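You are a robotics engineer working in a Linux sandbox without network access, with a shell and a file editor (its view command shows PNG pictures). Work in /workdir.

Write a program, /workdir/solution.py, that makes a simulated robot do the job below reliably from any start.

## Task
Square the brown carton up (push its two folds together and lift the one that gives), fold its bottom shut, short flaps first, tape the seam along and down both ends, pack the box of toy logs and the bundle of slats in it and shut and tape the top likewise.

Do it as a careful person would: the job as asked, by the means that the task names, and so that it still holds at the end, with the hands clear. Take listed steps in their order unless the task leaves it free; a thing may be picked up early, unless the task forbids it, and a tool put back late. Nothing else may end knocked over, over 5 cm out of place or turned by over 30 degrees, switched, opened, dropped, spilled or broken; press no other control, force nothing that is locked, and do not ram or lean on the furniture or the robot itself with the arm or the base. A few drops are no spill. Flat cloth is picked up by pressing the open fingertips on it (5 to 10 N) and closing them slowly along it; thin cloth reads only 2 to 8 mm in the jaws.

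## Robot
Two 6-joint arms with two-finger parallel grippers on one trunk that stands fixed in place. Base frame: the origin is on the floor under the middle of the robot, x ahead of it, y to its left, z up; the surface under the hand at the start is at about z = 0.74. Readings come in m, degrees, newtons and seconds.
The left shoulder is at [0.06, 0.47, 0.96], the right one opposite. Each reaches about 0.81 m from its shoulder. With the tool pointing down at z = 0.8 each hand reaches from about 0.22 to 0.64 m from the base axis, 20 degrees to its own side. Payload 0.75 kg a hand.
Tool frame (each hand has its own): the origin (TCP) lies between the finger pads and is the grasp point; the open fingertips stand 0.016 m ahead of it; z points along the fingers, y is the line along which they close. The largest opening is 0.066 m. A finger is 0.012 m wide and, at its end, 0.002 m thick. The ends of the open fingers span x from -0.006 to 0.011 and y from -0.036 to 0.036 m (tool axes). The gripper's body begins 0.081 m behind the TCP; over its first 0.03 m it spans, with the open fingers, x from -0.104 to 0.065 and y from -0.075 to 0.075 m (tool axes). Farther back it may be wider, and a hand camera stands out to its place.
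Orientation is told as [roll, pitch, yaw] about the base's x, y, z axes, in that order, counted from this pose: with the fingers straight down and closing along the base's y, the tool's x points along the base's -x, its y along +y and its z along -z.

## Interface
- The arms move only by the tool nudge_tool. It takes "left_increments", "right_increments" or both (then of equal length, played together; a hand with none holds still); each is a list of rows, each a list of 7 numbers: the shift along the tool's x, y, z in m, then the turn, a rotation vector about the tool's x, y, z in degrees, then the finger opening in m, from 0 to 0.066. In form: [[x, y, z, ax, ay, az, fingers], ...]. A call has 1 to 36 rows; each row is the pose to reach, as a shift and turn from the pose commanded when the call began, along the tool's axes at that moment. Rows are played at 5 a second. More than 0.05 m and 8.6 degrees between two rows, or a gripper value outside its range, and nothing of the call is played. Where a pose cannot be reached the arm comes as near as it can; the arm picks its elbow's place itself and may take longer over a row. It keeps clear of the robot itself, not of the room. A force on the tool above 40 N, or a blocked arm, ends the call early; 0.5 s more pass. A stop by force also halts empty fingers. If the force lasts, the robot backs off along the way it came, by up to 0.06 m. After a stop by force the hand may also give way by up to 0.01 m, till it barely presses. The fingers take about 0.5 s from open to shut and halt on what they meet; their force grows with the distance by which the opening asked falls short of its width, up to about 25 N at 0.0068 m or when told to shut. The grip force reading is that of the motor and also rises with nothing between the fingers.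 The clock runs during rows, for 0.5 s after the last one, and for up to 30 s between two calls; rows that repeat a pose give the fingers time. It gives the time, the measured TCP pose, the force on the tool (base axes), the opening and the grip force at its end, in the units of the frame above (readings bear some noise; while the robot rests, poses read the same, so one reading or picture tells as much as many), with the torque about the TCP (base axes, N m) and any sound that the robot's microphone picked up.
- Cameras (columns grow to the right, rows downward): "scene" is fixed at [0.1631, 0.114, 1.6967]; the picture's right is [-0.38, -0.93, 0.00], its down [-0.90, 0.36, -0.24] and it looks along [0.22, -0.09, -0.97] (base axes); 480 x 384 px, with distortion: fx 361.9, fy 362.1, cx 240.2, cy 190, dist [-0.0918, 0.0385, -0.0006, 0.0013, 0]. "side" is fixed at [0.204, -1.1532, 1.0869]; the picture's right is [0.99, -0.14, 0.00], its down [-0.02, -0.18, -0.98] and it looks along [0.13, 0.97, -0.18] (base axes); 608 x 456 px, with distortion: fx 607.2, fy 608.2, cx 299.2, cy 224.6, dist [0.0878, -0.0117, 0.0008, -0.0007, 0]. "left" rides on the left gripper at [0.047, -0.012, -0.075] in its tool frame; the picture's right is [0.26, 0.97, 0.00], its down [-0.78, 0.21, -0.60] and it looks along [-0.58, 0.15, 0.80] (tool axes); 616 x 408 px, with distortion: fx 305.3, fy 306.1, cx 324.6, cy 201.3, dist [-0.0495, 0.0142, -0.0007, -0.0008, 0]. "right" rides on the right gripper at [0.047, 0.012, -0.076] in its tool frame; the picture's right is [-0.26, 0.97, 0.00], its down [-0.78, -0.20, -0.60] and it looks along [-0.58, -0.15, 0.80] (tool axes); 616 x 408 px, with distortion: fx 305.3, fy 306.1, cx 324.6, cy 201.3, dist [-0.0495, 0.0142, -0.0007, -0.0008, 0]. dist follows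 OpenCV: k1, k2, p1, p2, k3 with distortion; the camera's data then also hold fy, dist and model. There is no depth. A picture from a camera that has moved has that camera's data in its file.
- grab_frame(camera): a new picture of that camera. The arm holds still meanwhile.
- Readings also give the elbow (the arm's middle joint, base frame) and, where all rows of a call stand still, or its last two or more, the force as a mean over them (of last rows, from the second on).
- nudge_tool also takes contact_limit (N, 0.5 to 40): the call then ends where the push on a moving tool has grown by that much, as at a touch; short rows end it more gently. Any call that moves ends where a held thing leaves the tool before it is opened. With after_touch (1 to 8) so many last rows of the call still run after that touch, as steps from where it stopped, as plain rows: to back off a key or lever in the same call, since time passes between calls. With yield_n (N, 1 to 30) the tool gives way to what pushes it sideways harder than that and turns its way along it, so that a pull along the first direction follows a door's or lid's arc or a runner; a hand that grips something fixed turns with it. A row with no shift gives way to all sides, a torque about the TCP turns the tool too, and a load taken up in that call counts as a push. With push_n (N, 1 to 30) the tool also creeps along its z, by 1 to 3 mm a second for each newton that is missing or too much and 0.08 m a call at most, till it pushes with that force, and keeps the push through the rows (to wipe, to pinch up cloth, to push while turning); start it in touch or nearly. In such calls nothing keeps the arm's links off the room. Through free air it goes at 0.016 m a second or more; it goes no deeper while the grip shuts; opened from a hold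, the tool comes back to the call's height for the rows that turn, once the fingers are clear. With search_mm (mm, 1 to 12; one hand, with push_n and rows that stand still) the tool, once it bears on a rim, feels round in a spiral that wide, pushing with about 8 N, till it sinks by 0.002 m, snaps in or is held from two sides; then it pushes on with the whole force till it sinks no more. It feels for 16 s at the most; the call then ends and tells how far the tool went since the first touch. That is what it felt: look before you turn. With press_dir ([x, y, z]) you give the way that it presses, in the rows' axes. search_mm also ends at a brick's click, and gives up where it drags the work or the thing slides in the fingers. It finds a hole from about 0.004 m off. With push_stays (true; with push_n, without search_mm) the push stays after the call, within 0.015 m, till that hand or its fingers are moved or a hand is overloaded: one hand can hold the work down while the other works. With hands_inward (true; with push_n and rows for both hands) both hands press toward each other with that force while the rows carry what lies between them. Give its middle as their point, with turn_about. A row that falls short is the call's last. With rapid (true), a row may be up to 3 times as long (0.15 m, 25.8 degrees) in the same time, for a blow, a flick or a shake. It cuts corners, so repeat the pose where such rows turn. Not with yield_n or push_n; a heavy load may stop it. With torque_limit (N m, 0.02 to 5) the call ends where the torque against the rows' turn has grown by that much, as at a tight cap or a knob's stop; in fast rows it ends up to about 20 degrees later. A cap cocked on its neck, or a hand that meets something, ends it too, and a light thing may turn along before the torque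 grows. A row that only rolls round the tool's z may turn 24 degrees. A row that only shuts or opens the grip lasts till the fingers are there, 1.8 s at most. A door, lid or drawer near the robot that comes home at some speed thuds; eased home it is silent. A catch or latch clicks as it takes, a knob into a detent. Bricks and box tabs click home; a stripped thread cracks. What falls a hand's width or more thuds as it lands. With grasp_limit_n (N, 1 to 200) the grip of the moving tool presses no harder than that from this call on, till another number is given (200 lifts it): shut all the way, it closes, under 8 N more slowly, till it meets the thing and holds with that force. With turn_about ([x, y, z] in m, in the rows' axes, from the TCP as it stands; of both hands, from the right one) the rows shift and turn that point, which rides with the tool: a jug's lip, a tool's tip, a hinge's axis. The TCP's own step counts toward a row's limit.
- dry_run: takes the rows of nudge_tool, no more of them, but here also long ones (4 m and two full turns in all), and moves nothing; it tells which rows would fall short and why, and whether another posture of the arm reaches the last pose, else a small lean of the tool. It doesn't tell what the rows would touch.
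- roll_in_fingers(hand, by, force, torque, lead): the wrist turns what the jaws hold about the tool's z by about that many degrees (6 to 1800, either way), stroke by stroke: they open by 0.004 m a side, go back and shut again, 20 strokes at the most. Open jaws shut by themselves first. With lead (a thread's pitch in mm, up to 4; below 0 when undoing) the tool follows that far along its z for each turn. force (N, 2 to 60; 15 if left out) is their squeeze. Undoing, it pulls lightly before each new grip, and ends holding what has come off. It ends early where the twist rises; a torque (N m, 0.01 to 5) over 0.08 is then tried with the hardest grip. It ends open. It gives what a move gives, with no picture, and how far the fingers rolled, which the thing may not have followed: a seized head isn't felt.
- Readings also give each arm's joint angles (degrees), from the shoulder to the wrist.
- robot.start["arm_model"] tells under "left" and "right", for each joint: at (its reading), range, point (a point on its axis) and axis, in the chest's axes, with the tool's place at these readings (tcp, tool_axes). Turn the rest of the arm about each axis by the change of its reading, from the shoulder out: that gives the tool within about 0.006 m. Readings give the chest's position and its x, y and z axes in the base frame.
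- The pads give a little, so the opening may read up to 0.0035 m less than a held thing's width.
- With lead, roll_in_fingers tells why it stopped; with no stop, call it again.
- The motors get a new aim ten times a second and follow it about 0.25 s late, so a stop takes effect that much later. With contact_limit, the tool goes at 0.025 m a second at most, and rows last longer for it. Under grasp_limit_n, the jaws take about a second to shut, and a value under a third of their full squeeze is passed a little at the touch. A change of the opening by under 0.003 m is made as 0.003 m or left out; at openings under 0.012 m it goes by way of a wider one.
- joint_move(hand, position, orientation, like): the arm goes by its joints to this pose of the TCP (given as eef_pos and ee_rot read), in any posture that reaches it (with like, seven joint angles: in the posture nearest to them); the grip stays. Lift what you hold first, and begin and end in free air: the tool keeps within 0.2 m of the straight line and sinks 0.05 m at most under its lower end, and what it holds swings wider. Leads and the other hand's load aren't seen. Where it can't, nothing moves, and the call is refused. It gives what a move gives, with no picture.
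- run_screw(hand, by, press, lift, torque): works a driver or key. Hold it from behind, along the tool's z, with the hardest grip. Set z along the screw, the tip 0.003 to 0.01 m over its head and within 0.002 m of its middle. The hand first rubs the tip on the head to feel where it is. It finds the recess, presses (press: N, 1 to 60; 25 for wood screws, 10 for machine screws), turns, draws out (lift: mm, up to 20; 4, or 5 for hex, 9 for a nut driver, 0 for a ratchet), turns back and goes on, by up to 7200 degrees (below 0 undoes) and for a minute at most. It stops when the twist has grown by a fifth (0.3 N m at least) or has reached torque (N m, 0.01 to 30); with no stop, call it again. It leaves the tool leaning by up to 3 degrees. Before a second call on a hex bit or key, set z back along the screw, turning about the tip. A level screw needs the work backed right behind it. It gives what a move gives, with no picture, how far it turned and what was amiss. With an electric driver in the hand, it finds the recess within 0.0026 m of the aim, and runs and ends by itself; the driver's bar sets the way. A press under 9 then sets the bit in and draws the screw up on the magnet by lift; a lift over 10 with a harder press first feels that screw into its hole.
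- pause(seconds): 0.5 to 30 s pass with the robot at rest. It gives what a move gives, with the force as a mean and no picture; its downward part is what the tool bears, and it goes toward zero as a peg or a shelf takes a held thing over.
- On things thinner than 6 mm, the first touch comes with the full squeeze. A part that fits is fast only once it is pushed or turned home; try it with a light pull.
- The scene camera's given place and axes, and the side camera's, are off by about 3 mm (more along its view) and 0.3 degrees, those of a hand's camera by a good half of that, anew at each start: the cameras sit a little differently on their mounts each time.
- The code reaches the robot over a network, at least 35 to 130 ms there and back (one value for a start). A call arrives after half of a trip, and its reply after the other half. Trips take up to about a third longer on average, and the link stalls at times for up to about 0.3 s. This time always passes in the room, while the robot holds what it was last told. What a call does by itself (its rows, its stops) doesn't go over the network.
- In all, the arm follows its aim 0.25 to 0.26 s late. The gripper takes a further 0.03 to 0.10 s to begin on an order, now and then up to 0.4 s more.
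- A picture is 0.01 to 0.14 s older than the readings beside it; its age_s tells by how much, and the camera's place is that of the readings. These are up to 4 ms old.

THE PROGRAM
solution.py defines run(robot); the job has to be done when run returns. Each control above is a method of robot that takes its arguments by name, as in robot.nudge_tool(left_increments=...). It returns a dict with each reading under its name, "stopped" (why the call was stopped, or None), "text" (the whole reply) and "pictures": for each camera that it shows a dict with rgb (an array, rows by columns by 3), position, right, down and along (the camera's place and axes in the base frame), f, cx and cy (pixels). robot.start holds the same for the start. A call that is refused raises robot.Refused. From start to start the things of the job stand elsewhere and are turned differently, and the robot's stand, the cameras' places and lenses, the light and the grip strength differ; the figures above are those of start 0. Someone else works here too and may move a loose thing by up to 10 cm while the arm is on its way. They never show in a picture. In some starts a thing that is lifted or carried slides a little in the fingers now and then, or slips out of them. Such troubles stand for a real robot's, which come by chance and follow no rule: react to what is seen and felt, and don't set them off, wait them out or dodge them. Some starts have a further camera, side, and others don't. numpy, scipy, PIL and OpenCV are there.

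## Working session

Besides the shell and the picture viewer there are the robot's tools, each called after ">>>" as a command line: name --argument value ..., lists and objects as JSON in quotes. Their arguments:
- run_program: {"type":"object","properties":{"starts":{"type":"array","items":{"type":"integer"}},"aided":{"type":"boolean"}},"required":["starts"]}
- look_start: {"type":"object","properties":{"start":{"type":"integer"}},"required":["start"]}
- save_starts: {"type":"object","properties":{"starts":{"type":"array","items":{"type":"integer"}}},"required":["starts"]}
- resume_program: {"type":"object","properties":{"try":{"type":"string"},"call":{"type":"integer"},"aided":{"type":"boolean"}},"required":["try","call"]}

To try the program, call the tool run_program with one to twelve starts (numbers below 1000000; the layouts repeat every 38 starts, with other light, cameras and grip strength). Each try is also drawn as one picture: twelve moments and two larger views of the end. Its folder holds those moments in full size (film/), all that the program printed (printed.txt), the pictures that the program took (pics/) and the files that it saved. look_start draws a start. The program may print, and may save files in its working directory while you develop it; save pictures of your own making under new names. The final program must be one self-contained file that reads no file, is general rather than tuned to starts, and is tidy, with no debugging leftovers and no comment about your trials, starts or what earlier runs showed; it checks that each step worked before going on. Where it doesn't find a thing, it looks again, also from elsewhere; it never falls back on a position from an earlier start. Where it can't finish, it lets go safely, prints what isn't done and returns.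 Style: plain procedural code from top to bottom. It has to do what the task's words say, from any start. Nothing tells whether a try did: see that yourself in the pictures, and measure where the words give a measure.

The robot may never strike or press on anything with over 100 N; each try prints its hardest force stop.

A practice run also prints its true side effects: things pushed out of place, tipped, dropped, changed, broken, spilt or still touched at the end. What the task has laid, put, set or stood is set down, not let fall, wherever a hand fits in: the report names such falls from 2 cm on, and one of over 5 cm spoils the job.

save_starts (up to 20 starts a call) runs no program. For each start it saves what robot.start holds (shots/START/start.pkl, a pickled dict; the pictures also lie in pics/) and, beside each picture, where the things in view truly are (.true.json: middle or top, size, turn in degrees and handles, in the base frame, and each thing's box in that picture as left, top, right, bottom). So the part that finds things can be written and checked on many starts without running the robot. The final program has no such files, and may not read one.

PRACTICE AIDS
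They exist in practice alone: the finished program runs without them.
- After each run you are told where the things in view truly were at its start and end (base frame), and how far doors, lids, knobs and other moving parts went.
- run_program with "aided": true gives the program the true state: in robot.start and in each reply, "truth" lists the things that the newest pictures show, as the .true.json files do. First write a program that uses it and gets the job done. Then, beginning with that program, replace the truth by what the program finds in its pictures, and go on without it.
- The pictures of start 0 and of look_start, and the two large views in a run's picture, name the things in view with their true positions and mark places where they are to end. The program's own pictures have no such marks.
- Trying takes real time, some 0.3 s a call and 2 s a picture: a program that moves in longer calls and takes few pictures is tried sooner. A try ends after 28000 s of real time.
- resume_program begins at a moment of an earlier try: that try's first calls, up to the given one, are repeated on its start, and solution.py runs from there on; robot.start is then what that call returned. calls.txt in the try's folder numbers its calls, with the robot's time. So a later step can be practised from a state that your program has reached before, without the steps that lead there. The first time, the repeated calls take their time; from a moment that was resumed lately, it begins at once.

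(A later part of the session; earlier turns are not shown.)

```bash
cd /workdir && cat src/job.py
```

```text
TIP_FRONT, TIP_END, TIP_BACK = (np.array([x, 0, 0.016]) for x in (-0.003, 0.0045, 0.008))
ROLLER = np.array([0.2325, -0.0345, 0])
GUN_MIDDLE = np.array([0.094, 0.018, 0])
GUN_GRIP = (np.array([0.036, 0, -0.011]), aim(0, 55, 180))
GUN_HANGING = (GUN_GRIP[0], turn(Y, -13.5) @ GUN_GRIP[1])
GUN_UPRIGHT = np.array([[0, 0, 1.0], [0, 1, 0], [-1, 0, 0]])
GUN_ALOFT = (0, -8, 85, 0, 70)
PACKING_PLACE = (np.array([0.367, -0.09, TABLE]), 116)


def spot(box, along, across=0, height=0):
    """A point given in mm to the left of, behind and above the reference point of a carton (point, heading)."""
    return box[0] + (level(box[1]) * along + level(box[1] - 90) * across + UP * height) / 1000


def inward(h, box):
    return box[1] + 90 - 90 * SIDE[h]


def from_end(h, box, along, across, height, opening=66, dip=45, part=TIP_BACK):
    """A hand that comes from its own end of the carton, its fingertips that many mm from the middle."""
    return at(spot(box, -SIDE[h] * along, across, height), aim(inward(h, box), dip), part, opening / 1000)


def raised(box, z):
    return np.array([box[0][0], box[0][1], z]), box[1]


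def partway(a, b, t):
    return a[0] + (b[0] - a[0]) * t, a[1] + (b[1] - a[1]) * t


def apart(a, b, distance, angle):
    return np.linalg.norm((a[0] - b[0])[:2]) > distance or abs(wrap(a[1] - b[1], 180)) > angle


def get_ready(shape, box, path):
    """Takes both hands to the start of their paths and makes sure that the carton is still where it was."""
    for h in HANDS:
        jump(h, *path(h))
    if apart(find_carton([look(camera) for camera in CAMERAS], shape, box), box, 0.01, 6):
        raise Unfinished("the carton has been moved")


def folding_pose(h, flat, wall, squeeze=0, press=0, gap=0):
    """Where a hand has its fold when the short walls have risen to the given angle.

    The left hand backs its fold near the table. The right fingertips sit in the notch of theirs and press along the
    wall, which keeps the carton's foot from sliding."""
    cos, sin, _ = level(wall)
    slide = np.interp(wall, [20, 75], [0, 45])
    if h == "left":
        dip = np.interp(wall, [10, 60, 90], [72, 64, 42])
        along, height = 103 + 4 * sin - slide, 12 * level(dip)[0] - 1 + np.interp(wall, [60, 90], [0, 26])
    else:
        dip = np.interp(wall, [20, 90, 138], [DIP0, 70, 80])
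        along, height = 103 + 140 * cos + 3 * sin + slide, 140 * sin + np.interp(wall, [12, 45], [0, 2])
    inwards = SIDE[h] * level(flat[1])
    return (*from_end(h, flat, along + gap, 0, height, 55, dip, TIP_FRONT),
            squeeze * inwards + (h == "right") * press * (cos * inwards - sin * UP))


def squaring_path(h, flat):
    path = [folding_pose(h, flat, 2, gap=12), *(folding_pose(h, flat, wall) for wall in (20, 60, 90, 138)[:4 - (h == "left")])]
    return [shifted(path[0], UP * 0.1), *path]


DIP0 = 63
def can_square(flat, spare):
    """Whether both arms get through squaring up and standing up a carton that lies there."""
    standing = standing_paths((spot(flat, -52), flat[1] + 2))
    return all(clearance(hand_points(squaring_path(h, flat))) > 0.002 * spare
               and reaches(h, squaring_path(h, flat), 1 + spare) and reaches(h, standing[h], 1 + spare) for h in HANDS)


def dragging_pose(h, flat, height, newtons=0):
    return pressing(at(spot(flat, -70 - SIDE[h] * 100, 0, height), aim(SIDE[h] * 70, 60), TIP_END, 0.0), newtons)


def better_place(flat):
    """The nearest free place where the flat carton can be worked on."""
    shifts = (0, -0.02, 0.02, -0.04, 0.04, -0.07, 0.07, -0.11, 0.11)
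    options = [(np.hypot(dx, dy) + 0.001 * abs(by), (spot(flat, -70) + [dx, dy, 0] + 0.07 * level(flat[1] + by), flat[1] + by))
               for dx in shifts for dy in shifts for by in np.array([0, 0.5, 1]) * (92 - flat[1])]
    for _, goal in sorted(options, key=lambda option: option[0]):
        outline = np.array([spot(goal, along, across, 5) for along in range(-245, 106, 25) for across in range(-115, 116, 23)])
        if goal[0][0] > S["work"][0][0] and clearance(outline) > 0 and can_square(goal, 4):
            return goal
    raise Unfinished("there is no room to square the carton up")


def drag_flat(flat, goal):
    pose = dragging_pose
    get_ready("flat", flat, lambda h: [pose(h, flat, 120), pose(h, flat, 5), pose(h, goal, 5)])
    both(lambda h: pose(h, flat, 25), step=0.02)
    both(lambda h: pose(h, flat, 5, 7), step=0.006)
    both(lambda h: [pose(h, partway(flat, goal, t), 5, 7) for t in (0.25, 0.5, 0.75, 1)], step=0.008)
    watch("dragged")
    both(lambda h: pose(h, goal, 120), step=0.02)


def square_up():
    """Pushes the two folds together, lifts the right one and bends the creases over until they stay square."""
    for _ in range(3):
        views = survey()
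        note_things(views)
        flat = find_carton(views, "flat")
        if can_square(flat, 0):
            break
        drag_flat(flat, better_place(flat))
    else:
        raise Unfinished("the flat carton lies where the hands can't get at its folds")
    get_ready("flat", flat, lambda h: squaring_path(h, flat))
    both(lambda h: shifted(folding_pose(h, flat, 2, -30), UP * 0.02))
    both(lambda h: [folding_pose(h, flat, *state) for state in (
        (2, -30), (2, 0), (2, 20), (2, 30), (6, 30), (12, 30), (20, 25), (30, 15), (45, 8), (60, 4), (75, 0), (90, 0))],
        step=0.005)
    watch("square")
    tube = (spot(flat, (where("left", TIP_FRONT) - flat[0]) @ level(flat[1]) * 1000 - 109), flat[1])
    move(left=from_end("left", tube, 190, 0, 170, 66, 45), step=0.02)
    move(right=[shearing_pose(tube, wall, 131) for wall in (95, 105, 115, 125, 135, 138)], step=0.005)
    move(right=[shearing_pose(tube, *w) for w in ((130, 134), (110, 134), (100, 138), (90, 141), (80, 145))], step=0.006)
    move(right=from_end("right", tube, 190, 0, 190, 66, 50), step=0.02)
    return find_carton(survey(), "lying", tube)


def clamp_pose(h, box, spin, dip, gap):
    """The shut left hand is a pivot on its end wall; the open right hand is spun about the carton's long axis."""
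    if h == "left":
        axes = aim(min(box[1] - 180, -80), np.interp(box[0][2] - TABLE, [0.06, 0.11], [38, 30]), 45)
        return at(spot(box, 112 + gap), axes, TIP_END, 0.0)
    axes = turn(level(box[1]), spin) @ aim(inward(h, box), dip)
    return at(spot(box, -109 - gap - 5.5 * abs(np.sin(np.radians(dip)))), axes, TIP_END, OPEN)


def carrying_paths(start, goal, spins, dips, lift, swerve=0, squeeze=12):
    """For each hand: down beside the carton, onto its end wall, up, round and down to the goal, and away."""
    paths = {}
    for h in HANDS:
        before, after = clamp_pose(h, start, spins[0], dips[0], 25), clamp_pose(h, goal, spins[1], dips[1], 25)
        paths[h] = [shifted(before, UP * 0.14), before, clamp_pose(h, start, spins[0], dips[0], -squeeze)]
        for t in np.linspace(0, 1, 13):
            point, heading = partway(start, goal, t)
            box = raised((point, heading + swerve * np.sin(np.pi * t)), lift)
            paths[h].append(clamp_pose(h, box, np.interp(t, [0, 1], spins), np.interp(t, [0, 1], dips), -squeeze))
        paths[h] += [clamp_pose(h, goal, spins[1], dips[1], -squeeze), after,
                     shifted(clamp_pose(h, goal, spins[1], dips[1], 40), UP * 0.2)]
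    return paths


def carry(shape, box, paths):
    """Clamps the carton between its end walls, takes it along the paths and sets it down."""
    get_ready(shape, box, paths.get)
    both(lambda h: paths[h][1], step=0.02)
    both(lambda h: paths[h][2], step=0.005)
    both(lambda h: paths[h][3:-3], step=0.012, swing=5)
    watch("turned")
    both(lambda h: paths[h][-3:-1], step=0.006)
    both(lambda h: paths[h][-1], step=0.025)


def standing_paths(tube):
    point, heading = S["work"]
    goal = (spot((point + X * 0.006, heading), 0, 15, 114), heading - 4)
    return carrying_paths(raised(tube, TABLE + 0.089), goal, (30, 120), (32, -38), TABLE + 0.18, -5)


def stand_up(tube):
    carry("lying", tube, standing_paths(tube))
    return find_carton(survey(), "standing", S["work"])


def turn_over(box):
    start, goal = raised(box, TABLE + 0.111), raised(PACKING_PLACE, TABLE + 0.054)
    carry("sealed", box, carrying_paths(start, goal, (182, -2), (-40, 40), TABLE + 0.195, -6))
    return find_carton(survey(), "open", PACKING_PLACE)


def slide_to_work(shape, box, top):
    """Shifts the carton on the table until the tape gun can be taken all round its seam."""
    goal, height = S["work"], top - 0.05 if top > 0.87 else TABLE + 0.06
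    for _ in range(3):
        if not apart(box, goal, 0.018, 8) and reaches("right", taping_path(raised((box[0], box[1] - 2), top)), 4):
            return box
        carry(shape, box, carrying_paths(raised(box, height), raised(goal, height), (0, 0), (42, 42), height, squeeze=4))
        box = find_carton(survey(), shape, goal)
    raise Unfinished("the carton doesn't stay where it is put")


def astride(h, lid, finger, along, across, height, roll, opening, newtons=0, dip=45):
    """A hand astride the long flap on its left, placed by its inner (-1) or outer (1) fingertip."""
    part = np.array([0.008 if finger < 0 else 0.002, finger * opening / 2000, 0.016])
    point = spot(lid, -SIDE[h] * along, -SIDE[h] * across, height)
    return pressing(at(point, aim(inward(h, lid), dip, roll), part, opening / 1000), newtons)


def fold_short_flaps(shape, lid, depth):
    """Pushes each short flap in with two fingertips, which also keeps the carton square."""
    def path(*rows):
        return lambda h: [pressing(from_end(h, lid, along, 0, z, 56), newtons) for along, z, newtons in rows]
    get_ready(shape, lid, lambda h: [*path((160, 110, 0), (135, 50, 0))(h), astride(h, lid, -1, 89, 32, -10, 90, 66)])
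    both(path((135, 50, 0)), step=0.02)
    both(path((107, 50, 0), (87, 42, 0), (77, 24, 1), (77, 5, 4), (82, -depth, 7)), step=0.006)
    watch("short")
    both(path((82, 10, 0), (100, 35, 0), (135, 50, 0)), step=0.012)


def fold_long_flaps(lid):
    """One finger of each hand keeps a short flap down while the other rolls a long flap over it."""
    def path(finger, *rows):
        return lambda h: [astride(h, lid, finger, *row) for row in rows]
    both(path(-1, (135, 34, 50, 0, 66), (100, 34, 40, 0, 66), (86, 32, 24, 15, 66)), step=0.015)
    both(path(-1, (86, 32, 5, 25, 66, 2), (89, 32, -10, 30, 66, 10), (89, 32, -10, 40, 66, 20)), step=0.006)
    both(path(-1, (89, 32, -8, 55, 66, 22), (89, 32, -7, 65, 66, 22), (89, 32, -6, 75, 62, 22), (89, 32, -6, 90, 52, 22)),
         step=0.003, swing=3)
    watch("rolled")
    for h in HANDS[::-1]:
        move(**{h: path(1, (54, 33, 29, 90, 54, 9, 56), (57, 34, 28, 90, 60, 6, 65), (62, 35, 24, 90, 66, 6, 72))(h)},
             step=0.004, swing=3)
        watch("out")
        move(**{h: astride(h, lid, 1, 62, 34, 2, 90, 66, 14, 74)}, step=0.005)
    watch("down")
    move(left=[astride("left", lid, 1, 62, 36, 45, 90, 66, 0, 74), astride("left", lid, 1, 70, 36, 75, 90, 66, 0, 65),
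               from_end("left", lid, 70, 12, 75, dip=50), from_end("left", lid, 60, 12, 50, dip=50)], step=0.015)
    move(left=[from_end("left", lid, 58, 10, 25, dip=50), pressing(from_end("left", lid, 58, 3, 2, dip=50), 14)], step=0.006)
    move(right=[astride("right", lid, 1, 62, 34, 30, 90, 66, 0, 74), astride("right", lid, 1, 160, 32, 100, 90, 66, 0, 60)], step=0.015)


def gun_pose(lid, along, height, lean, across=0):
    """The tool pose for the gun's roller at that place over the seam, its handle leaning ahead by lean degrees."""
    grip, axes = S["gun"]
    gun = turn(UP, lid[1] + 90) @ turn(X, lean) @ GUN_UPRIGHT
    return spot(lid, along, across, height) + gun @ (grip - ROLLER), gun @ axes


def handle_pose(gun, grip):
    return gun[0] + turn(UP, gun[1]) @ grip[0], turn(UP, gun[1]) @ grip[1]


def gun_path(gun, grip):
    """Down to the gun's handle; the hand comes in turned, since the wrist can't follow the arm's own plane here."""
    for twist in (0, -4, 4, -8, 8, -12, 12):
        for lead in (-20, 20):
            hold = handle_pose((gun[0], gun[1] + twist), grip)
            path = [shifted(handle_pose((gun[0], gun[1] + twist + lead), grip), UP * 0.18), shifted(hold, UP * 0.04), hold]
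            if reaches("right", path, 4):
                return path
    raise Unfinished("the right hand can't reach the tape gun's place")


def roll_aloft(*poses):
    """Gets to the first pose by way of a posture in which the wrist is free to roll with the gun in hand."""
    q = posture("right", poses)
    if q is None:
        raise Unfinished("the right hand can't take the tape gun along its way")
    if abs(q[5] - S["goal"]["right"][5]) > 90:
        glide("right", np.array([*GUN_ALOFT, S["goal"]["right"][5]]))
        glide("right", np.array([*GUN_ALOFT, q[5]]))
    jump("right", *poses)


def take_gun():
    gun = S["gun_place"]
    for _ in range(4):
        path = gun_path(gun, GUN_GRIP)
        move(right=(None, None, OPEN))
        roll_aloft(*path)
        gun, expected = find_gun([look("right"), look("scene")]), gun
        if apart(gun, expected, 0.02, 10):
            continue
        S["gun_place"], path = gun, gun_path(gun, GUN_GRIP)
        roll_aloft(*path)
        move(right=path[1:], step=0.014)
        move(right=[(*path[2], 0.0)] * 4)
        if abs(S["width"]["right"] - 0.022) < 0.004:
            S["gun"], S["load"]["right"] = GUN_HANGING, GUN_GRIP[1].T @ (GUN_MIDDLE - GUN_GRIP[0])
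            move(right=[path[1], path[0], shifted(path[0], UP * 0.1)], step=0.014)
            return
        move(right=[(*path[2], OPEN)] * 3 + path[1::-1], step=0.014)
    raise Unfinished("the tape gun can't be picked up")


def lay_gun_down():
    path = gun_path(S["gun_place"], S["gun"])
    roll_aloft(shifted(path[0], UP * 0.1), *path)
    S["gun"] = gun_in_hand()
    path = gun_path(S["gun_place"], S["gun"])
    roll_aloft(shifted(path[0], UP * 0.1), *path)
    move(right=path[:2], step=0.016)
    move(right=shifted(path[2], UP * 0.002), step=0.005)
    S["load"]["right"], S["gun"] = None, GUN_HANGING
    move(right=[(*path[2], OPEN)] * 3 + path[1::-1], step=0.016)
    roll_aloft(LOOKOUT["right"])


def side_hold(lid, height):
    return at(spot(lid, 35, 56, height), aim(lid[1] + 132, 50), TIP_BACK, 0.0)


def taping_path(lid):
    return [gun_pose(lid, *row) for row in
            ((-175, 60, -25), (-145, -40, -48), (-110, 10, -25), (100, 0, -10), (116, 0, 65), (104, -44, 65))]


def tape_seam(lid):
    """Rolls tape up the right end, along the seam and down the left end, and cuts it there."""
    def roll(*rows, **options):
        S["heard"] = ""
        move(right=[gun_pose(lid, *row) for row in rows], **{"step": 0.005, "swing": 3, **options})
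        watch("roll", lid)
    roll_aloft(*taping_path(lid))
    S["gun"] = gun_in_hand()
    roll((-160, 10, -40), (-145, -40, -48), step=0.015, swing=4)
    S["gun"] = gun_in_hand()
    roll((-108, -40, -48))
    roll((-108, -15, -48), (-108, 5, -45), (-108, 17, -35))
    roll((-103, 16, -22), (-96, 10, -14), (-88, 2, -10), (-80, -2, -10), (-5, -2, -10))
    move(left=[from_end("left", lid, 60, 0, 30), from_end("left", lid, 80, 30, 40, 0), side_hold(lid, 40)], step=0.012, swing=5)
    move(left=side_hold(lid, -20), step=0.006)
    roll((90, -2, -10))
    roll((106, 0, 0), (116, -2, 10), (117, -4, 25), (116, 0, 65))
    gun_in_hand()
    roll((110, -2, 65), (106, -44, 65))
    if "rip" not in S["heard"]:
        roll((108, -10, 65), (99, -10, 65), (99, -44, 65))
    roll((106, -43, 45), (108, -43, 30))
    roll((135, -38, 22), (140, 50, 15), step=0.01)
    move(right=[gun_pose(lid, 60, 80, 0), gun_pose(lid, -170, 90, -20)], step=0.025)
    move(left=[side_hold(lid, 40), from_end("left", lid, 170, 0, 120, 66, 50)], step=0.02)


def close_side(shape, shut, box, top):
    lid = raised(box, top)
    fold_short_flaps(shape, lid, 12 if top > 0.87 else 3)
    fold_long_flaps(lid)
    jump("right", LOOKOUT["right"])
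    box = find_carton([look("scene"), look("right")], shut, box)
    take_gun()
    tape_seam(raised(box, top + 0.002))
    lay_gun_down()
    return find_carton(survey(), shut, box)


def splay_flaps(box):
    """Bends the two long flaps outwards, so that a hand fits between them."""
    def pose(h, angle, radius=56, newtons=0):
        sin, cos = np.sin(np.radians(angle)), np.cos(np.radians(angle))
        return (*from_end(h, lid, 0, -SIDE[h] * (72 + radius * sin - 5 * cos), radius * cos + 4 * sin, 0, 56, TIP_END),
                -SIDE[h] * newtons * level(lid[1] - 90))
    lid = raised(box, TABLE + 0.092)
    get_ready("open", box, lambda h: [from_end(h, lid, 150, -SIDE[h] * 50, 150, 0, 56), pose(h, -20, 110), pose(h, 45)])
    both(lambda h: [from_end(h, lid, 0, -SIDE[h] * 50, z, 0, 56, TIP_END) for z in (110, 54)], step=0.015)
    both(lambda h: [pose(h, 0), *(pose(h, angle, 56, 4) for angle in (15, 30, 47))], step=0.005)
    both(lambda h: [pose(h, angle) for angle in (25, -5)], step=0.01)
    both(lambda h: [from_end(h, lid, along, -SIDE[h] * 60, z, 0, 56, TIP_END) for along, z in ((0, 110), (190, 160))], step=0.02)
    return find_carton(survey(), "splayed", box)


def picking_path(name, thing, way_in):
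    """The left hand's poses above one of the goods, in front of it and on it, or None where it can't get there."""
    options = []
    for heading in (thing[1], thing[1] + 180):
        hold = at(raised(thing, TABLE + GOODS[name][2] - 0.014)[0] + level(heading) * 0.004, aim(heading, 59), TIP_END)
        above = shifted(hold, UP * 0.18 - 0.05 * unit(hold[0] - shoulder("left")))
        path = [above, shifted(hold, -0.11 * hold[1][:, 2]), hold, shifted(hold, UP * 0.05), above]
        room = clearance(hand_points(path), name)
        if room > 0 and reaches("left", path + way_in):
            options.append((gap(hold, way_in[-1])[1] - 4000 * min(room, 0.02), path))
    return min(options, key=lambda option: option[0])[1] if options else None


def drag_goods(name, thing, way_in):
    """Draws one of the goods over the table with a fingertip, to where the left hand can take it."""
    def pose(point, height, newtons=0):
        return pressing(at(point + UP * height, aim(heading_of(point - shoulder("left")) - 18, 47), TIP_END, 0.0), newtons)

    def merit(goal):
        outline = np.array([spot(goal, along * GOODS[name][0], 0, -10) for along in range(-500, 501, 100)])
        free = clearance(outline, name) > GOODS[name][1] / 2 + 0.005
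        return 2 * free + (picking_path(name, goal, way_in) is not None) - np.linalg.norm(goal[0] - top[0])
    top = raised(thing, TABLE + GOODS[name][2])
    goals = [(np.array([x, y, top[0][2]]), thing[1]) for x in (0.36, 0.41, 0.46, 0.51) for y in (0.13, 0.17)]
    way = max((goal for goal in goals if apart(goal, top, 0.03, 90)), key=merit)[0] - top[0]
    start = top[0] - 0.007 * unit(way)
    end = start + unit(way) * min(np.linalg.norm(way), 0.12)
    above = pose(start - 0.05 * unit(start - shoulder("left")), 0.16)
    jump("left", above, pose(start, 0), pose(end, 0))
    move(left=pose(start, 0.02), step=0.02)
    move(left=[pose(start, 0, 5), pose(end, 0, 5)], step=0.006)
    move(left=pose(end, 0.2), step=0.02)


def pack(name, box, floor):
    """Takes one of the goods from the table and sets it down in the carton."""
    rest = (floor - TABLE + GOODS[name][2]) * 1000 - 14
    way_in = [from_end("left", raised(box, TABLE), along, 0, z, 0, 59, TIP_END) for along, z in
              ((110, 215), (30, 205), (-24, 140), (-24, rest + 25), (-24, rest))]
    S["things"]["carton"] = (spot(box, 0, 0, 82), turn(UP, box[1]), np.array([0.22, 0.15, 0.164]))
    S["things"]["flaps"] = (spot(box, 0, 0, 145), turn(UP, box[1]), np.array([0.21, 0.185, 0.035]))
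    views = survey()
    for _ in range(5):
        note_things(views)
        thing = find_goods(views, name)
        path = picking_path(name, thing, way_in)
        if path is None:
            drag_goods(name, thing, way_in)
            views = survey()
            continue
        jump("left", (*path[0], OPEN), *path, *way_in)
        move(left=path[1])
        views = [look("left"), look("scene")]
        seen = find_goods(views, name)
        if not apart(seen, thing, 0.015, 8):
            path = picking_path(name, seen, way_in) or path
            break
        move(left=path[0])
    else:
        raise Unfinished(f"the {name} can't be picked up")
    move(left=between(path[1], path[2], 0.6), step=0.02)
    move(left=path[2], step=0.008)
    move(left=[(*path[2], 0.0)] * 4)
    move(left=[*path[3:], *way_in[:2]], step=0.02, swing=6)
    look("left"); watch("over box")
    move(left=way_in[2:4], step=0.012, swing=3)
    move(left=shifted(way_in[-1], -UP * 0.003), step=0.006)
    loose = min(GOODS[name][1] + 0.016, OPEN)
    move(left=[(*way_in[-1][:2], loose)] * 3 + [(*pose[:2], loose) for pose in way_in[-2::-1]], step=0.016, swing=4)
    return find_carton(survey(), "splayed", box)
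```

```bash
cd /workdir && cat src/see.py src/dev.py exp/i1.py tools/build.py
```

```text
LEAFLET_GUESS = np.array([0.68, -0.08, 0.87])
LEAFLET_AXES = np.array([-Y, unit([0.6, 0, 1]), unit([-1, 0, 0.6])]).T
LEAFLET_VIEWS = ((-25, -25, 148, 76, 83, -26), (50, -30, 150, -100, 30, 15), (39, 7, 150, -18, -52, 71),
                 (46, 11, 61, -8, 82, 15))
ERROR_SPREAD = np.array(([1, 0.25, 0.3, 3, 1, 1.7] + [0.0017] * 3 + [0.17] * 3) * 2
                        + [0.003, 0.003, 0.005] + [0.3] * 3 + [0.1, 0.3, 0.3])


def look(camera):
    """A new picture, with the readings that its camera's place depends on."""
    picture = S["robot"].grab_frame(camera=camera)["pictures"][camera]
    view = dict(camera=camera, rgb=picture["rgb"], dist=np.array(picture["dist"], float),
                lens=np.array([[picture["f"], 0, picture["cx"]], [0, picture["fy"], picture["cy"]], [0, 0, 1]]),
                told=(np.array(picture["position"]), np.array([picture[k] for k in ("right", "down", "along")]).T),
                arm=(S["read"].get(camera), S["joints"].get(camera)))
    view["place"] = camera_place(view, S["offset"].get(camera), S["mount"][camera])
    return view


def camera_place(view, offset, mount):
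    position, axes = view["told"]
    if view["camera"] in HANDS:
        read, joints = view["arm"]
        tool = true_pose(view["camera"], read, joints, offset)
        error = tool[1] @ read[1].T
        position, axes = tool[0] + error @ (position - read[0]), error @ axes
    return position + axes @ mount[:3], axes @ Rot.from_rotvec(mount[3:], degrees=True).as_matrix()


def project(view, points):
    """The pixels at which points appear; those far outside the picture are kept just outside it."""
    d = (points - view["place"][0]) @ view["place"][1]
    x, y = np.moveaxis(np.clip(d[..., :2] / np.maximum(d[..., 2:], 1e-3), -1.6, 1.6), -1, 0)
    k1, k2, p1, p2, k3 = view["dist"]
    r2 = np.minimum(x * x + y * y, 2.5)
    k = 1 + r2 * (k1 + r2 * (k2 + r2 * k3))
    bent = [x * k + 2 * p1 * x * y + p2 * (r2 + 2 * x * x), y * k + 2 * p2 * x * y + p1 * (r2 + 2 * y * y)]
    return np.stack(bent, -1) * np.diag(view["lens"])[:2] + view["lens"][:2, 2]


def rectify(view, image, points):
    """What a picture shows at a grid of points."""
    return cv2.remap(image, project(view, points).astype(np.float32), None, cv2.INTER_LINEAR)


def leaflet_features(view):
    """Features of the print, found in a frontal view: their rays in the camera's axes, and their descriptors."""
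    def on_leaflet(cells):
        return LEAFLET_GUESS + (cells - [400, 300]) * [0.001, -0.001] @ LEAFLET_AXES[:, :2].T
    grey = cv2.cvtColor(view["rgb"], cv2.COLOR_RGB2GRAY)
    frontal = rectify(view, grey, on_leaflet(np.dstack(np.meshgrid(np.arange(800), np.arange(600)))))
    keys, descriptors = cv2.SIFT_create(contrastThreshold=0.03).detectAndCompute(frontal, None)
    cells = np.array([key.pt for key in keys]).reshape(-1, 2)
    rays = (on_leaflet(cells) - view["place"][0]) @ view["place"][1]
    return cells, rays / rays[:, 2:], descriptors


def shared_features(a, b):
    """The rays of the features that two views have in common, or None."""
    if min(len(a[0]), len(b[0])) < 20:
        return None
    pairs = np.array([(m.queryIdx, m.trainIdx) for m, n in cv2.BFMatcher().knnMatch(a[2], b[2], k=2)
                      if m.distance < 0.75 * n.distance])
    if len(pairs) < 20:
        return None
    good = cv2.findHomography(a[0][pairs[:, 0]], b[0][pairs[:, 1]], cv2.RANSAC, 2.0)[1].ravel() > 0
    return (a[1][pairs[good, 0]], b[1][pairs[good, 1]]) if good.sum() >= 20 else None


def fit_errors(views):
    """Finds the joints' offsets and the cameras' mounting errors that make all views of the leaflet agree."""
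    features = [leaflet_features(view) for view in views]
    shared = {(i, j): shared_features(features[i], features[j]) for i in range(len(views)) for j in range(i)}
    shared = {pair: rays for pair, rays in shared.items() if rays}
    if not shared:
        return False

    def unpack(x):
        e = x * ERROR_SPREAD
        normal = unit(LEAFLET_AXES @ [e[31], e[32], 1])
        return (dict(left=e[:6], right=e[12:18]), dict(left=e[6:12], right=e[18:24], scene=e[24:30]),
                (normal, normal @ LEAFLET_GUESS + e[30]))

    def misfits(x):
        offset, mount, (normal, distance) = unpack(x)
        places = [camera_place(view, offset.get(view["camera"]), mount[view["camera"]]) for view in views]
        out = []
        for pair, rays in shared.items():
            spots, blur = [], 0
            for k, ray in zip(pair, rays):
                ray = ray @ places[k][1].T
                depth = ((distance - normal @ places[k][0]) / (ray @ normal))[:, None]
                spots.append(places[k][0] + depth * ray)
                blur = blur + (depth / views[k]["lens"][0, 0]) ** 2
            out.append(((spots[0] - spots[1]) @ LEAFLET_AXES[:, :2] / np.sqrt(blur)).ravel())
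        return np.concatenate(out)

    x = np.zeros(len(ERROR_SPREAD))
    for tolerance in (100, 30, 10, 3, 1, 0.5, 0.5, 0.5):
        misfit = misfits(x)
        slopes = np.array([misfits(x + step) - misfit for step in np.eye(len(x)) * 1e-4]).T / 1e-4
        weighted = slopes.T / (1 + (misfit / tolerance) ** 2) / (4 * tolerance) ** 2
        x -= np.linalg.solve(weighted @ slopes + np.eye(len(x)), weighted @ misfit + x)
    offset, S["mount"], (normal, distance) = unpack(x)
    S["_cal"] = (np.median(np.abs(misfit)), {k: len(r[0]) for k, r in shared.items()}, x)
    for h in HANDS:
        set_offsets(h, offset[h])
    spots = []
    for (k, _), (rays, _) in shared.items():
        position, axes = camera_place(views[k], offset.get(views[k]["camera"]), S["mount"][views[k]["camera"]])
        rays = rays @ axes.T
        spots += list(position + rays * ((distance - normal @ position) / (rays @ normal))[:, None])
    across = unit(np.cross(UP, normal))
    axes = np.array([across, np.cross(normal, across), normal]).T
    middle = axes @ np.percentile(spots @ axes, [0.5, 99.5], axis=0).mean(axis=0)
    S["things"]["leaflet"] = (middle - 0.05 * normal, axes, np.array([0.44, 0.33, 0.1]))
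    used = [views[k]["camera"] for k in set(np.ravel(list(shared)))]
    return min(map(used.count, HANDS)) >= 3 and np.median(np.abs(misfit)) < 0.6


def calibrate():
    """Looks at the leaflet from several postures to learn how far the readings are off."""
    views = []
    for h in HANDS:
        move(**{h: (np.array([0.36, -0.42 * SIDE[h], 1.12]), aim(0, 80))}, step=0.04, swing=8)
    for nod in (0, 6):
        views.append(look("scene"))
        for h in HANDS:
            for q in LEAFLET_VIEWS:
                if swing_to(h, np.add(q, [0, 0, 0, 0, nod, 0.0])):
                    views.append(look(h))
            jump(h, LOOKOUT[h])
        if fit_errors(views):
            return
    raise Unfinished("the cameras don't show the leaflet well enough to calibrate the arms")


LOOKOUT = {"left": (np.array([0.36, 0.22, 1.18]), aim(-85, 82), OPEN),
           "right": (np.array([0.46, -0.36, 1.15]), aim(105, 80), OPEN)}


def survey():
    """Pictures from all cameras, with the hands clear of the work."""
    for h in HANDS:
        if gap(S["cmd"][h], LOOKOUT[h])[0] > 0.002:
            jump(h, LOOKOUT[h])
    return [look(camera) for camera in CAMERAS]


TABLE = 0.74
GOODS = {"box of toy logs": (0.125, 0.052, 0.042), "bundle of slats": (0.15, 0.032, 0.03)}


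def note_things(views):
    """Keeps the boxes round the goods and the tape gun, for the hands to stay clear of."""
    for name, size in GOODS.items():
        point, heading = find_goods(views, name)
        S["things"][name] = (point, turn(UP, heading), np.array(size))
    S["gun_place"] = point, heading = find_gun(views)
    axes = turn(UP, heading)
    S["things"]["gun handle"] = (point + axes @ [0.094, -0.01, -0.005], axes, np.array([0.307, 0.07, 0.048]))
    S["things"]["tape roll"] = (point + axes @ [0.128, 0.025, 0], axes, np.array([0.09, 0.106, 0.058]))
import json as _js, pickle as _pk, base64 as _b64, copy as _copy, traceback as _tb
np.set_printoptions(precision=4, suppress=True, linewidth=200)
_LOG = []
_OUT = open('log.txt', 'w')
def print(*a, end='\n'):
    _OUT.write(' '.join(map(str, a)) + end); _OUT.flush()
TRUTH = {}
def mm(v): return np.round(np.asarray(v) * 1000).astype(int)
class _Proxy:
    def __init__(s, robot, n0):
        s._r = robot; s._n = n0; s.start = robot.start; s.Refused = robot.Refused; s._pend = None; s._last = None
        s._truth(robot.start)
    def _truth(s, r):
        if 'truth' in r:
            TRUTH['_new'] = sorted(set([t['name'] for t in r['truth']] + (TRUTH.get('_new', []) if s._last == 'grab_frame' else [])))
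            for t in r['truth']: TRUTH[t['name']] = t
    def _snap(s):
        if _LOG: _LOG[-1]['S'] = _copy.deepcopy({k: v for k, v in S.items() if k != 'robot' and not k.startswith('_')})
    def _flush(s):
        if s._pend is None: return
        n, name, kw, r = s._pend; s._pend = None
        o = f"#{n} t{r['time_s']:.0f}"
        for h in HANDS:
            if h + '_increments' in kw or kw.get('hand') == h or name == 'pause':
                p = S['at'][h][0]
                o += f" | {h[0]} {mm(p)} e{mm(p-S['cmd'][h][0])} a{gap(S['at'][h],S['cmd'][h])[1]:.1f} F{np.round(r[h+'_ft_force']).astype(int)} w{r[h+'_gripper_width']*1000:.1f}"
        known = ('time_s', 'left_', 'right_', 'chest', 'left joints', 'right joints', 'stops so far')
        ex = [l for l in r['text'].split('\n') if not l.startswith(known)]
        print(o.replace('  ', ' ').replace('[ ', '['), *ex)
    def __getattr__(s, name):
        def f(**kw):
            s._snap(); s._flush()
            s._n += 1
            try: r = getattr(s._r, name)(**kw)
            except s.Refused as e:
                print(f'#{s._n} REFUSED {name} {e}'); raise
            s._truth(r); s._last = name
            for c, pc in r.get('pictures', {}).items():
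                cv2.imwrite(f'p{s._n:04d}_{c}.png', pc['rgb'][..., ::-1])
                _js.dump({k: (np.asarray(v).tolist()) for k, v in pc.items() if k != 'rgb'}, open(f'p{s._n:04d}_{c}.json', 'w'))
            _LOG.append(dict(n=s._n, name=name, kw=kw, reply={k: v for k, v in r.items() if k not in ('pictures',)}))
            if 'time_s' in r: s._pend = (s._n, name, kw, r)
            return r
        return f
def say(*a):
    S['robot']._flush(); print(*a)
def tr(tag=''):
    o = tag + ' '
    sh = {'front': 'F', 'back': 'B', 'left': 'L', 'right': 'R', 'bottom': 'b', 'top': 't', 'wall': 'w', 'flap': ''}
    for n in sorted(TRUTH.get('_new', []), key=lambda n: n.split()[-2:][::-1] + n.split()[2:3]):
        t = TRUTH[n]
        if 'now' in t and n.startswith('brown'): o += ''.join(sh[w] for w in n.split()[2:]) + f"={t[chr(110)+chr(111)+chr(119)]:g} "
    for n in ('brown carton', 'red tape gun'):
        if n in TRUTH.get('_new', []):
            t = TRUTH[n]; o += f"| {n[-6:]} {t['centre']} y{t['yaw']} t{t['tilt']} "
    say(o)
def snap(*cams):
    for c in cams or ('side',):
        look(c)
    tr(f"  pic {S['robot']._n}")
def run(robot):
    px = _Proxy(robot, _RESUME[0] if _RESUME else 0)
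    try:
        if _RESUME:
            S.update(_pk.loads(_b64.b64decode(_RESUME[1]))); S['robot'] = px
        else:
            begin(px)
        start(); experiment()
    except Exception:
        px._flush(); print(_tb.format_exc())
    finally:
        px._snap(); px._flush()
        _pk.dump(_LOG, open('log.pkl', 'wb'))
OFFS = {2: ([0.08,0.19,-0.11,0.01,-0.07,2.12], [1.21,0.06,0.32,-4.25,-0.16,-0.96]),
        4: ([-1.57,-0.16,0.01,4.88,-0.73,-1.43], [-0.9,0.17,-0.2,1.37,0.14,2.24]),
        23: ([-0.01,-0.15,0.35,1.36,-0.97,1.38], [0.68,0.05,0.16,-3.13,1.49,-1.79])}
def known(s):
    for h, o in zip(HANDS, OFFS[s]): set_offsets(h, np.array(o))
CAM={'left':(np.array([0.047,-0.012,-0.075]),unit([-0.58,0.15,0.80])),'right':(np.array([0.047,0.012,-0.076]),unit([-0.58,-0.15,0.80]))}
def view(h,target,R,dist,*g):
    o,a=CAM[h]; return (np.array(target)-R@(o+a*dist),R,*g)
def ang(tag=''):
    o=''
    for n in sorted(TRUTH['_new'],key=lambda n:n.split()[-2:][::-1]):
        if n.endswith('flap') or n.endswith('left wall'): o+=' '+''.join(w[0] for w in n.split()[2:4])+'=%.0f'%TRUTH[n]['now']
    return o
def watch(tag,lid=None):
    if not WATCH: return
    look(WATCH); 
    if lid is None: tr(f"  pic {S['robot']._n} {tag}")
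    else:
        t=TRUTH['red tape gun']; hp=np.array(t['handles'][0]); R=S['at']['right'][1]@S['gun'][1].T
        d=R.T@(np.array(t['centre'])-hp); pry=heading_of(d)-10.8; piv=np.degrees(np.arctan2(d[2],d[0]))
        G=R@turn(UP,pry)@turn(Y,-piv); c,yaw=lid; f=lambda p:mm([(p-c)@level(yaw),(p-c)@level(yaw-90),(p-c)[2]])
        lean=np.degrees(np.arctan2(-G[:,0]@level(yaw),-G[2,0]))
        tr(f"  pic {S['robot']._n} roller {f(hp+G@ROLLER)} read {f(S['at']['right'][0]+R@(ROLLER-S['gun'][0]))} lean {lean:.0f} pry {pry:.0f} piv {piv:.0f}")
WATCH='scene'
def tr(tag=''):
    if not TRUTH: return
    o=tag+ang()
    for k,v in ((' lt=-0',''),(' rt=-0',''),(' lt=0',''),(' rt=0',''),(' ft=0',''),(' bt=0',''),(' ft=-0',''),(' bt=-0',''),(' lb=90',''),(' rb=90',''),(' fb=90',''),(' bb=90','')): o=o.replace(k,v)
    c=carton()
    if c: o+=f" | C{mm(c[0])} y{c[1]:.0f}"
    say(o)
def carton():
    N=TRUTH.get('_new',[]); g=lambda n,k='centre':np.array(TRUTH[n][k],float)
    if 'brown carton' in N and 'brown carton back wall' in N:
        c=(g('brown carton')+g('brown carton back wall'))/2
        ax=[g(n,'axis') for n in N if n.endswith('flap') and ('front' in n or 'back' in n)]
        if ax: return c,heading_of(ax[0])%180
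    if 'brown carton left wall' in N and 'brown carton right wall' in N:
        a,b=g('brown carton left wall'),g('brown carton right wall'); return (a+b)/2,heading_of(a-b)%180
def find_carton(views,shape,guess=None):
    say(f"  FIND {shape} pics {S['robot']._n-len(views)+1}-{S['robot']._n}"+others()); tr('    ')
    if shape=='flat':
        t=TRUTH['brown carton']; return np.array([*t['centre'][:2],TABLE]),t['yaw']%180
    c=carton()
    if c and shape=='lying': c=(np.array(TRUTH['brown carton']['centre'])+(c[0]-TRUTH['brown carton']['centre']),c[1])
    return (np.array([c[0][0],c[0][1],TABLE]),c[1]) if c else guess
_WAS={}
def others():
    o=''
    for n in ('box of toy logs','bundle of slats','red tape gun','carton leaflet'):
        if n in TRUTH:
            t=TRUTH[n]; v=np.array([*mm(t['centre']),t['yaw'],t['tilt']]).astype(int)
            if n not in _WAS or np.abs(v-_WAS[n]).max()>3: o+=f' {n.split()[-1]}{v}'; _WAS[n]=v
    return o
def find_goods(views,name):
    o=others()
    if o: say('  ',o)
    t=TRUTH[name]; return np.array(t['centre']),t['yaw']
def find_gun(views):
    o=others()
    if o: say('  ',o)
    t=TRUTH['red tape gun']; return np.array(t['handles'][0]),t['yaw']
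def gun_in_hand():
    look('scene'); look('right'); t=TRUTH['red tape gun']; p,Rt=S['at']['right']; R=Rt@S['gun'][1].T; hp=np.array(t['handles'][0])
    d=R.T@(np.array(t['centre'])-hp); pry=heading_of(d)-10.8; piv=np.degrees(np.arctan2(d[2],d[0]))
    if 'red tape gun' not in TRUTH['_new'] or abs(pry)>30: say('  gun unseen'); return S['gun']
    G=R@turn(UP,pry)@turn(Y,-piv); say('  gun pry %.1f piv %.1f'%(pry,piv),mm(G.T@(p-hp))); return G.T@(p-hp),G.T@Rt
def start(): S["mount"].setdefault("side",np.zeros(6))

def step(f,*a):
    for k in range(3):
        say('==',f.__name__)
        try: return f(*a)
        except Unfinished as e:
            say('!! ',e)
            if 'been moved' not in str(e) or k==2: raise
            for h in HANDS: move(**{h:shifted(S['cmd'][h],UP*0.05)})
            v=survey()
            if f is not square_up:
                i=[j for j,x in enumerate(a) if isinstance(x,tuple)][0]; a=list(a); a[i]=find_carton(v,'open',a[i])
def experiment():
    calibrate(); c=S['_cal']; say('cal %.2f'%c[0],len(c[1]),S['offset']['left'].round(1),S['offset']['right'].round(1),mm(S['things']['leaflet'][0]))
    v=survey(); note_things(v)
    far=any(np.abs(mm(TRUTH['box of toy logs']['centre'][:2])-p).max()<4 for p in ([408,164],[428,179],[397,136]))
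    S['work']=(np.array([0.395,-0.145,TABLE]),133) if far else (np.array([0.362,-0.138,TABLE]),134); S['gun']=GUN_HANGING
    box=step(square_up)
    box=step(stand_up,box)
    box=step(slide_to_work,'standing',box,0.902)
    box=step(close_side,'standing','sealed',box,0.902)
    box=step(turn_over,box)
    box=step(splay_flaps,box)
    box=step(pack,'box of toy logs',box,0.748)
    box=step(pack,'bundle of slats',box,0.790)
    box=step(slide_to_work,'splayed',box,0.832)
    box=step(close_side,'splayed','shut',box,0.832)
    say('DONE')
import sys,pickle,base64,glob,os
# build.py exp.py [try call]
src=''.join(open(f).read() for f in open('src/parts').read().split())
res='None'
if len(sys.argv)>2:
    d=glob.glob(f'runs/{int(sys.argv[2]):03d}_*')[0] if sys.argv[2].isdigit() else 'runs/'+sys.argv[2]
    L=pickle.load(open(d+'/log.pkl','rb'))
    n=int(sys.argv[3]) if len(sys.argv)>3 else L[-1]['n']
    e=[x for x in L if x['n']==n][0]
    res=repr((n,base64.b64encode(pickle.dumps(e['S'])).decode()))
    open('.resume','w').write(os.path.basename(d)[:3])
    print('resume',os.path.basename(d),n)
open('solution.py','w').write(src+f'_RESUME={res}\n'+open('src/dev.py').read()+open(sys.argv[1]).read())
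compile(open('solution.py').read(),'solution.py','exec')
```

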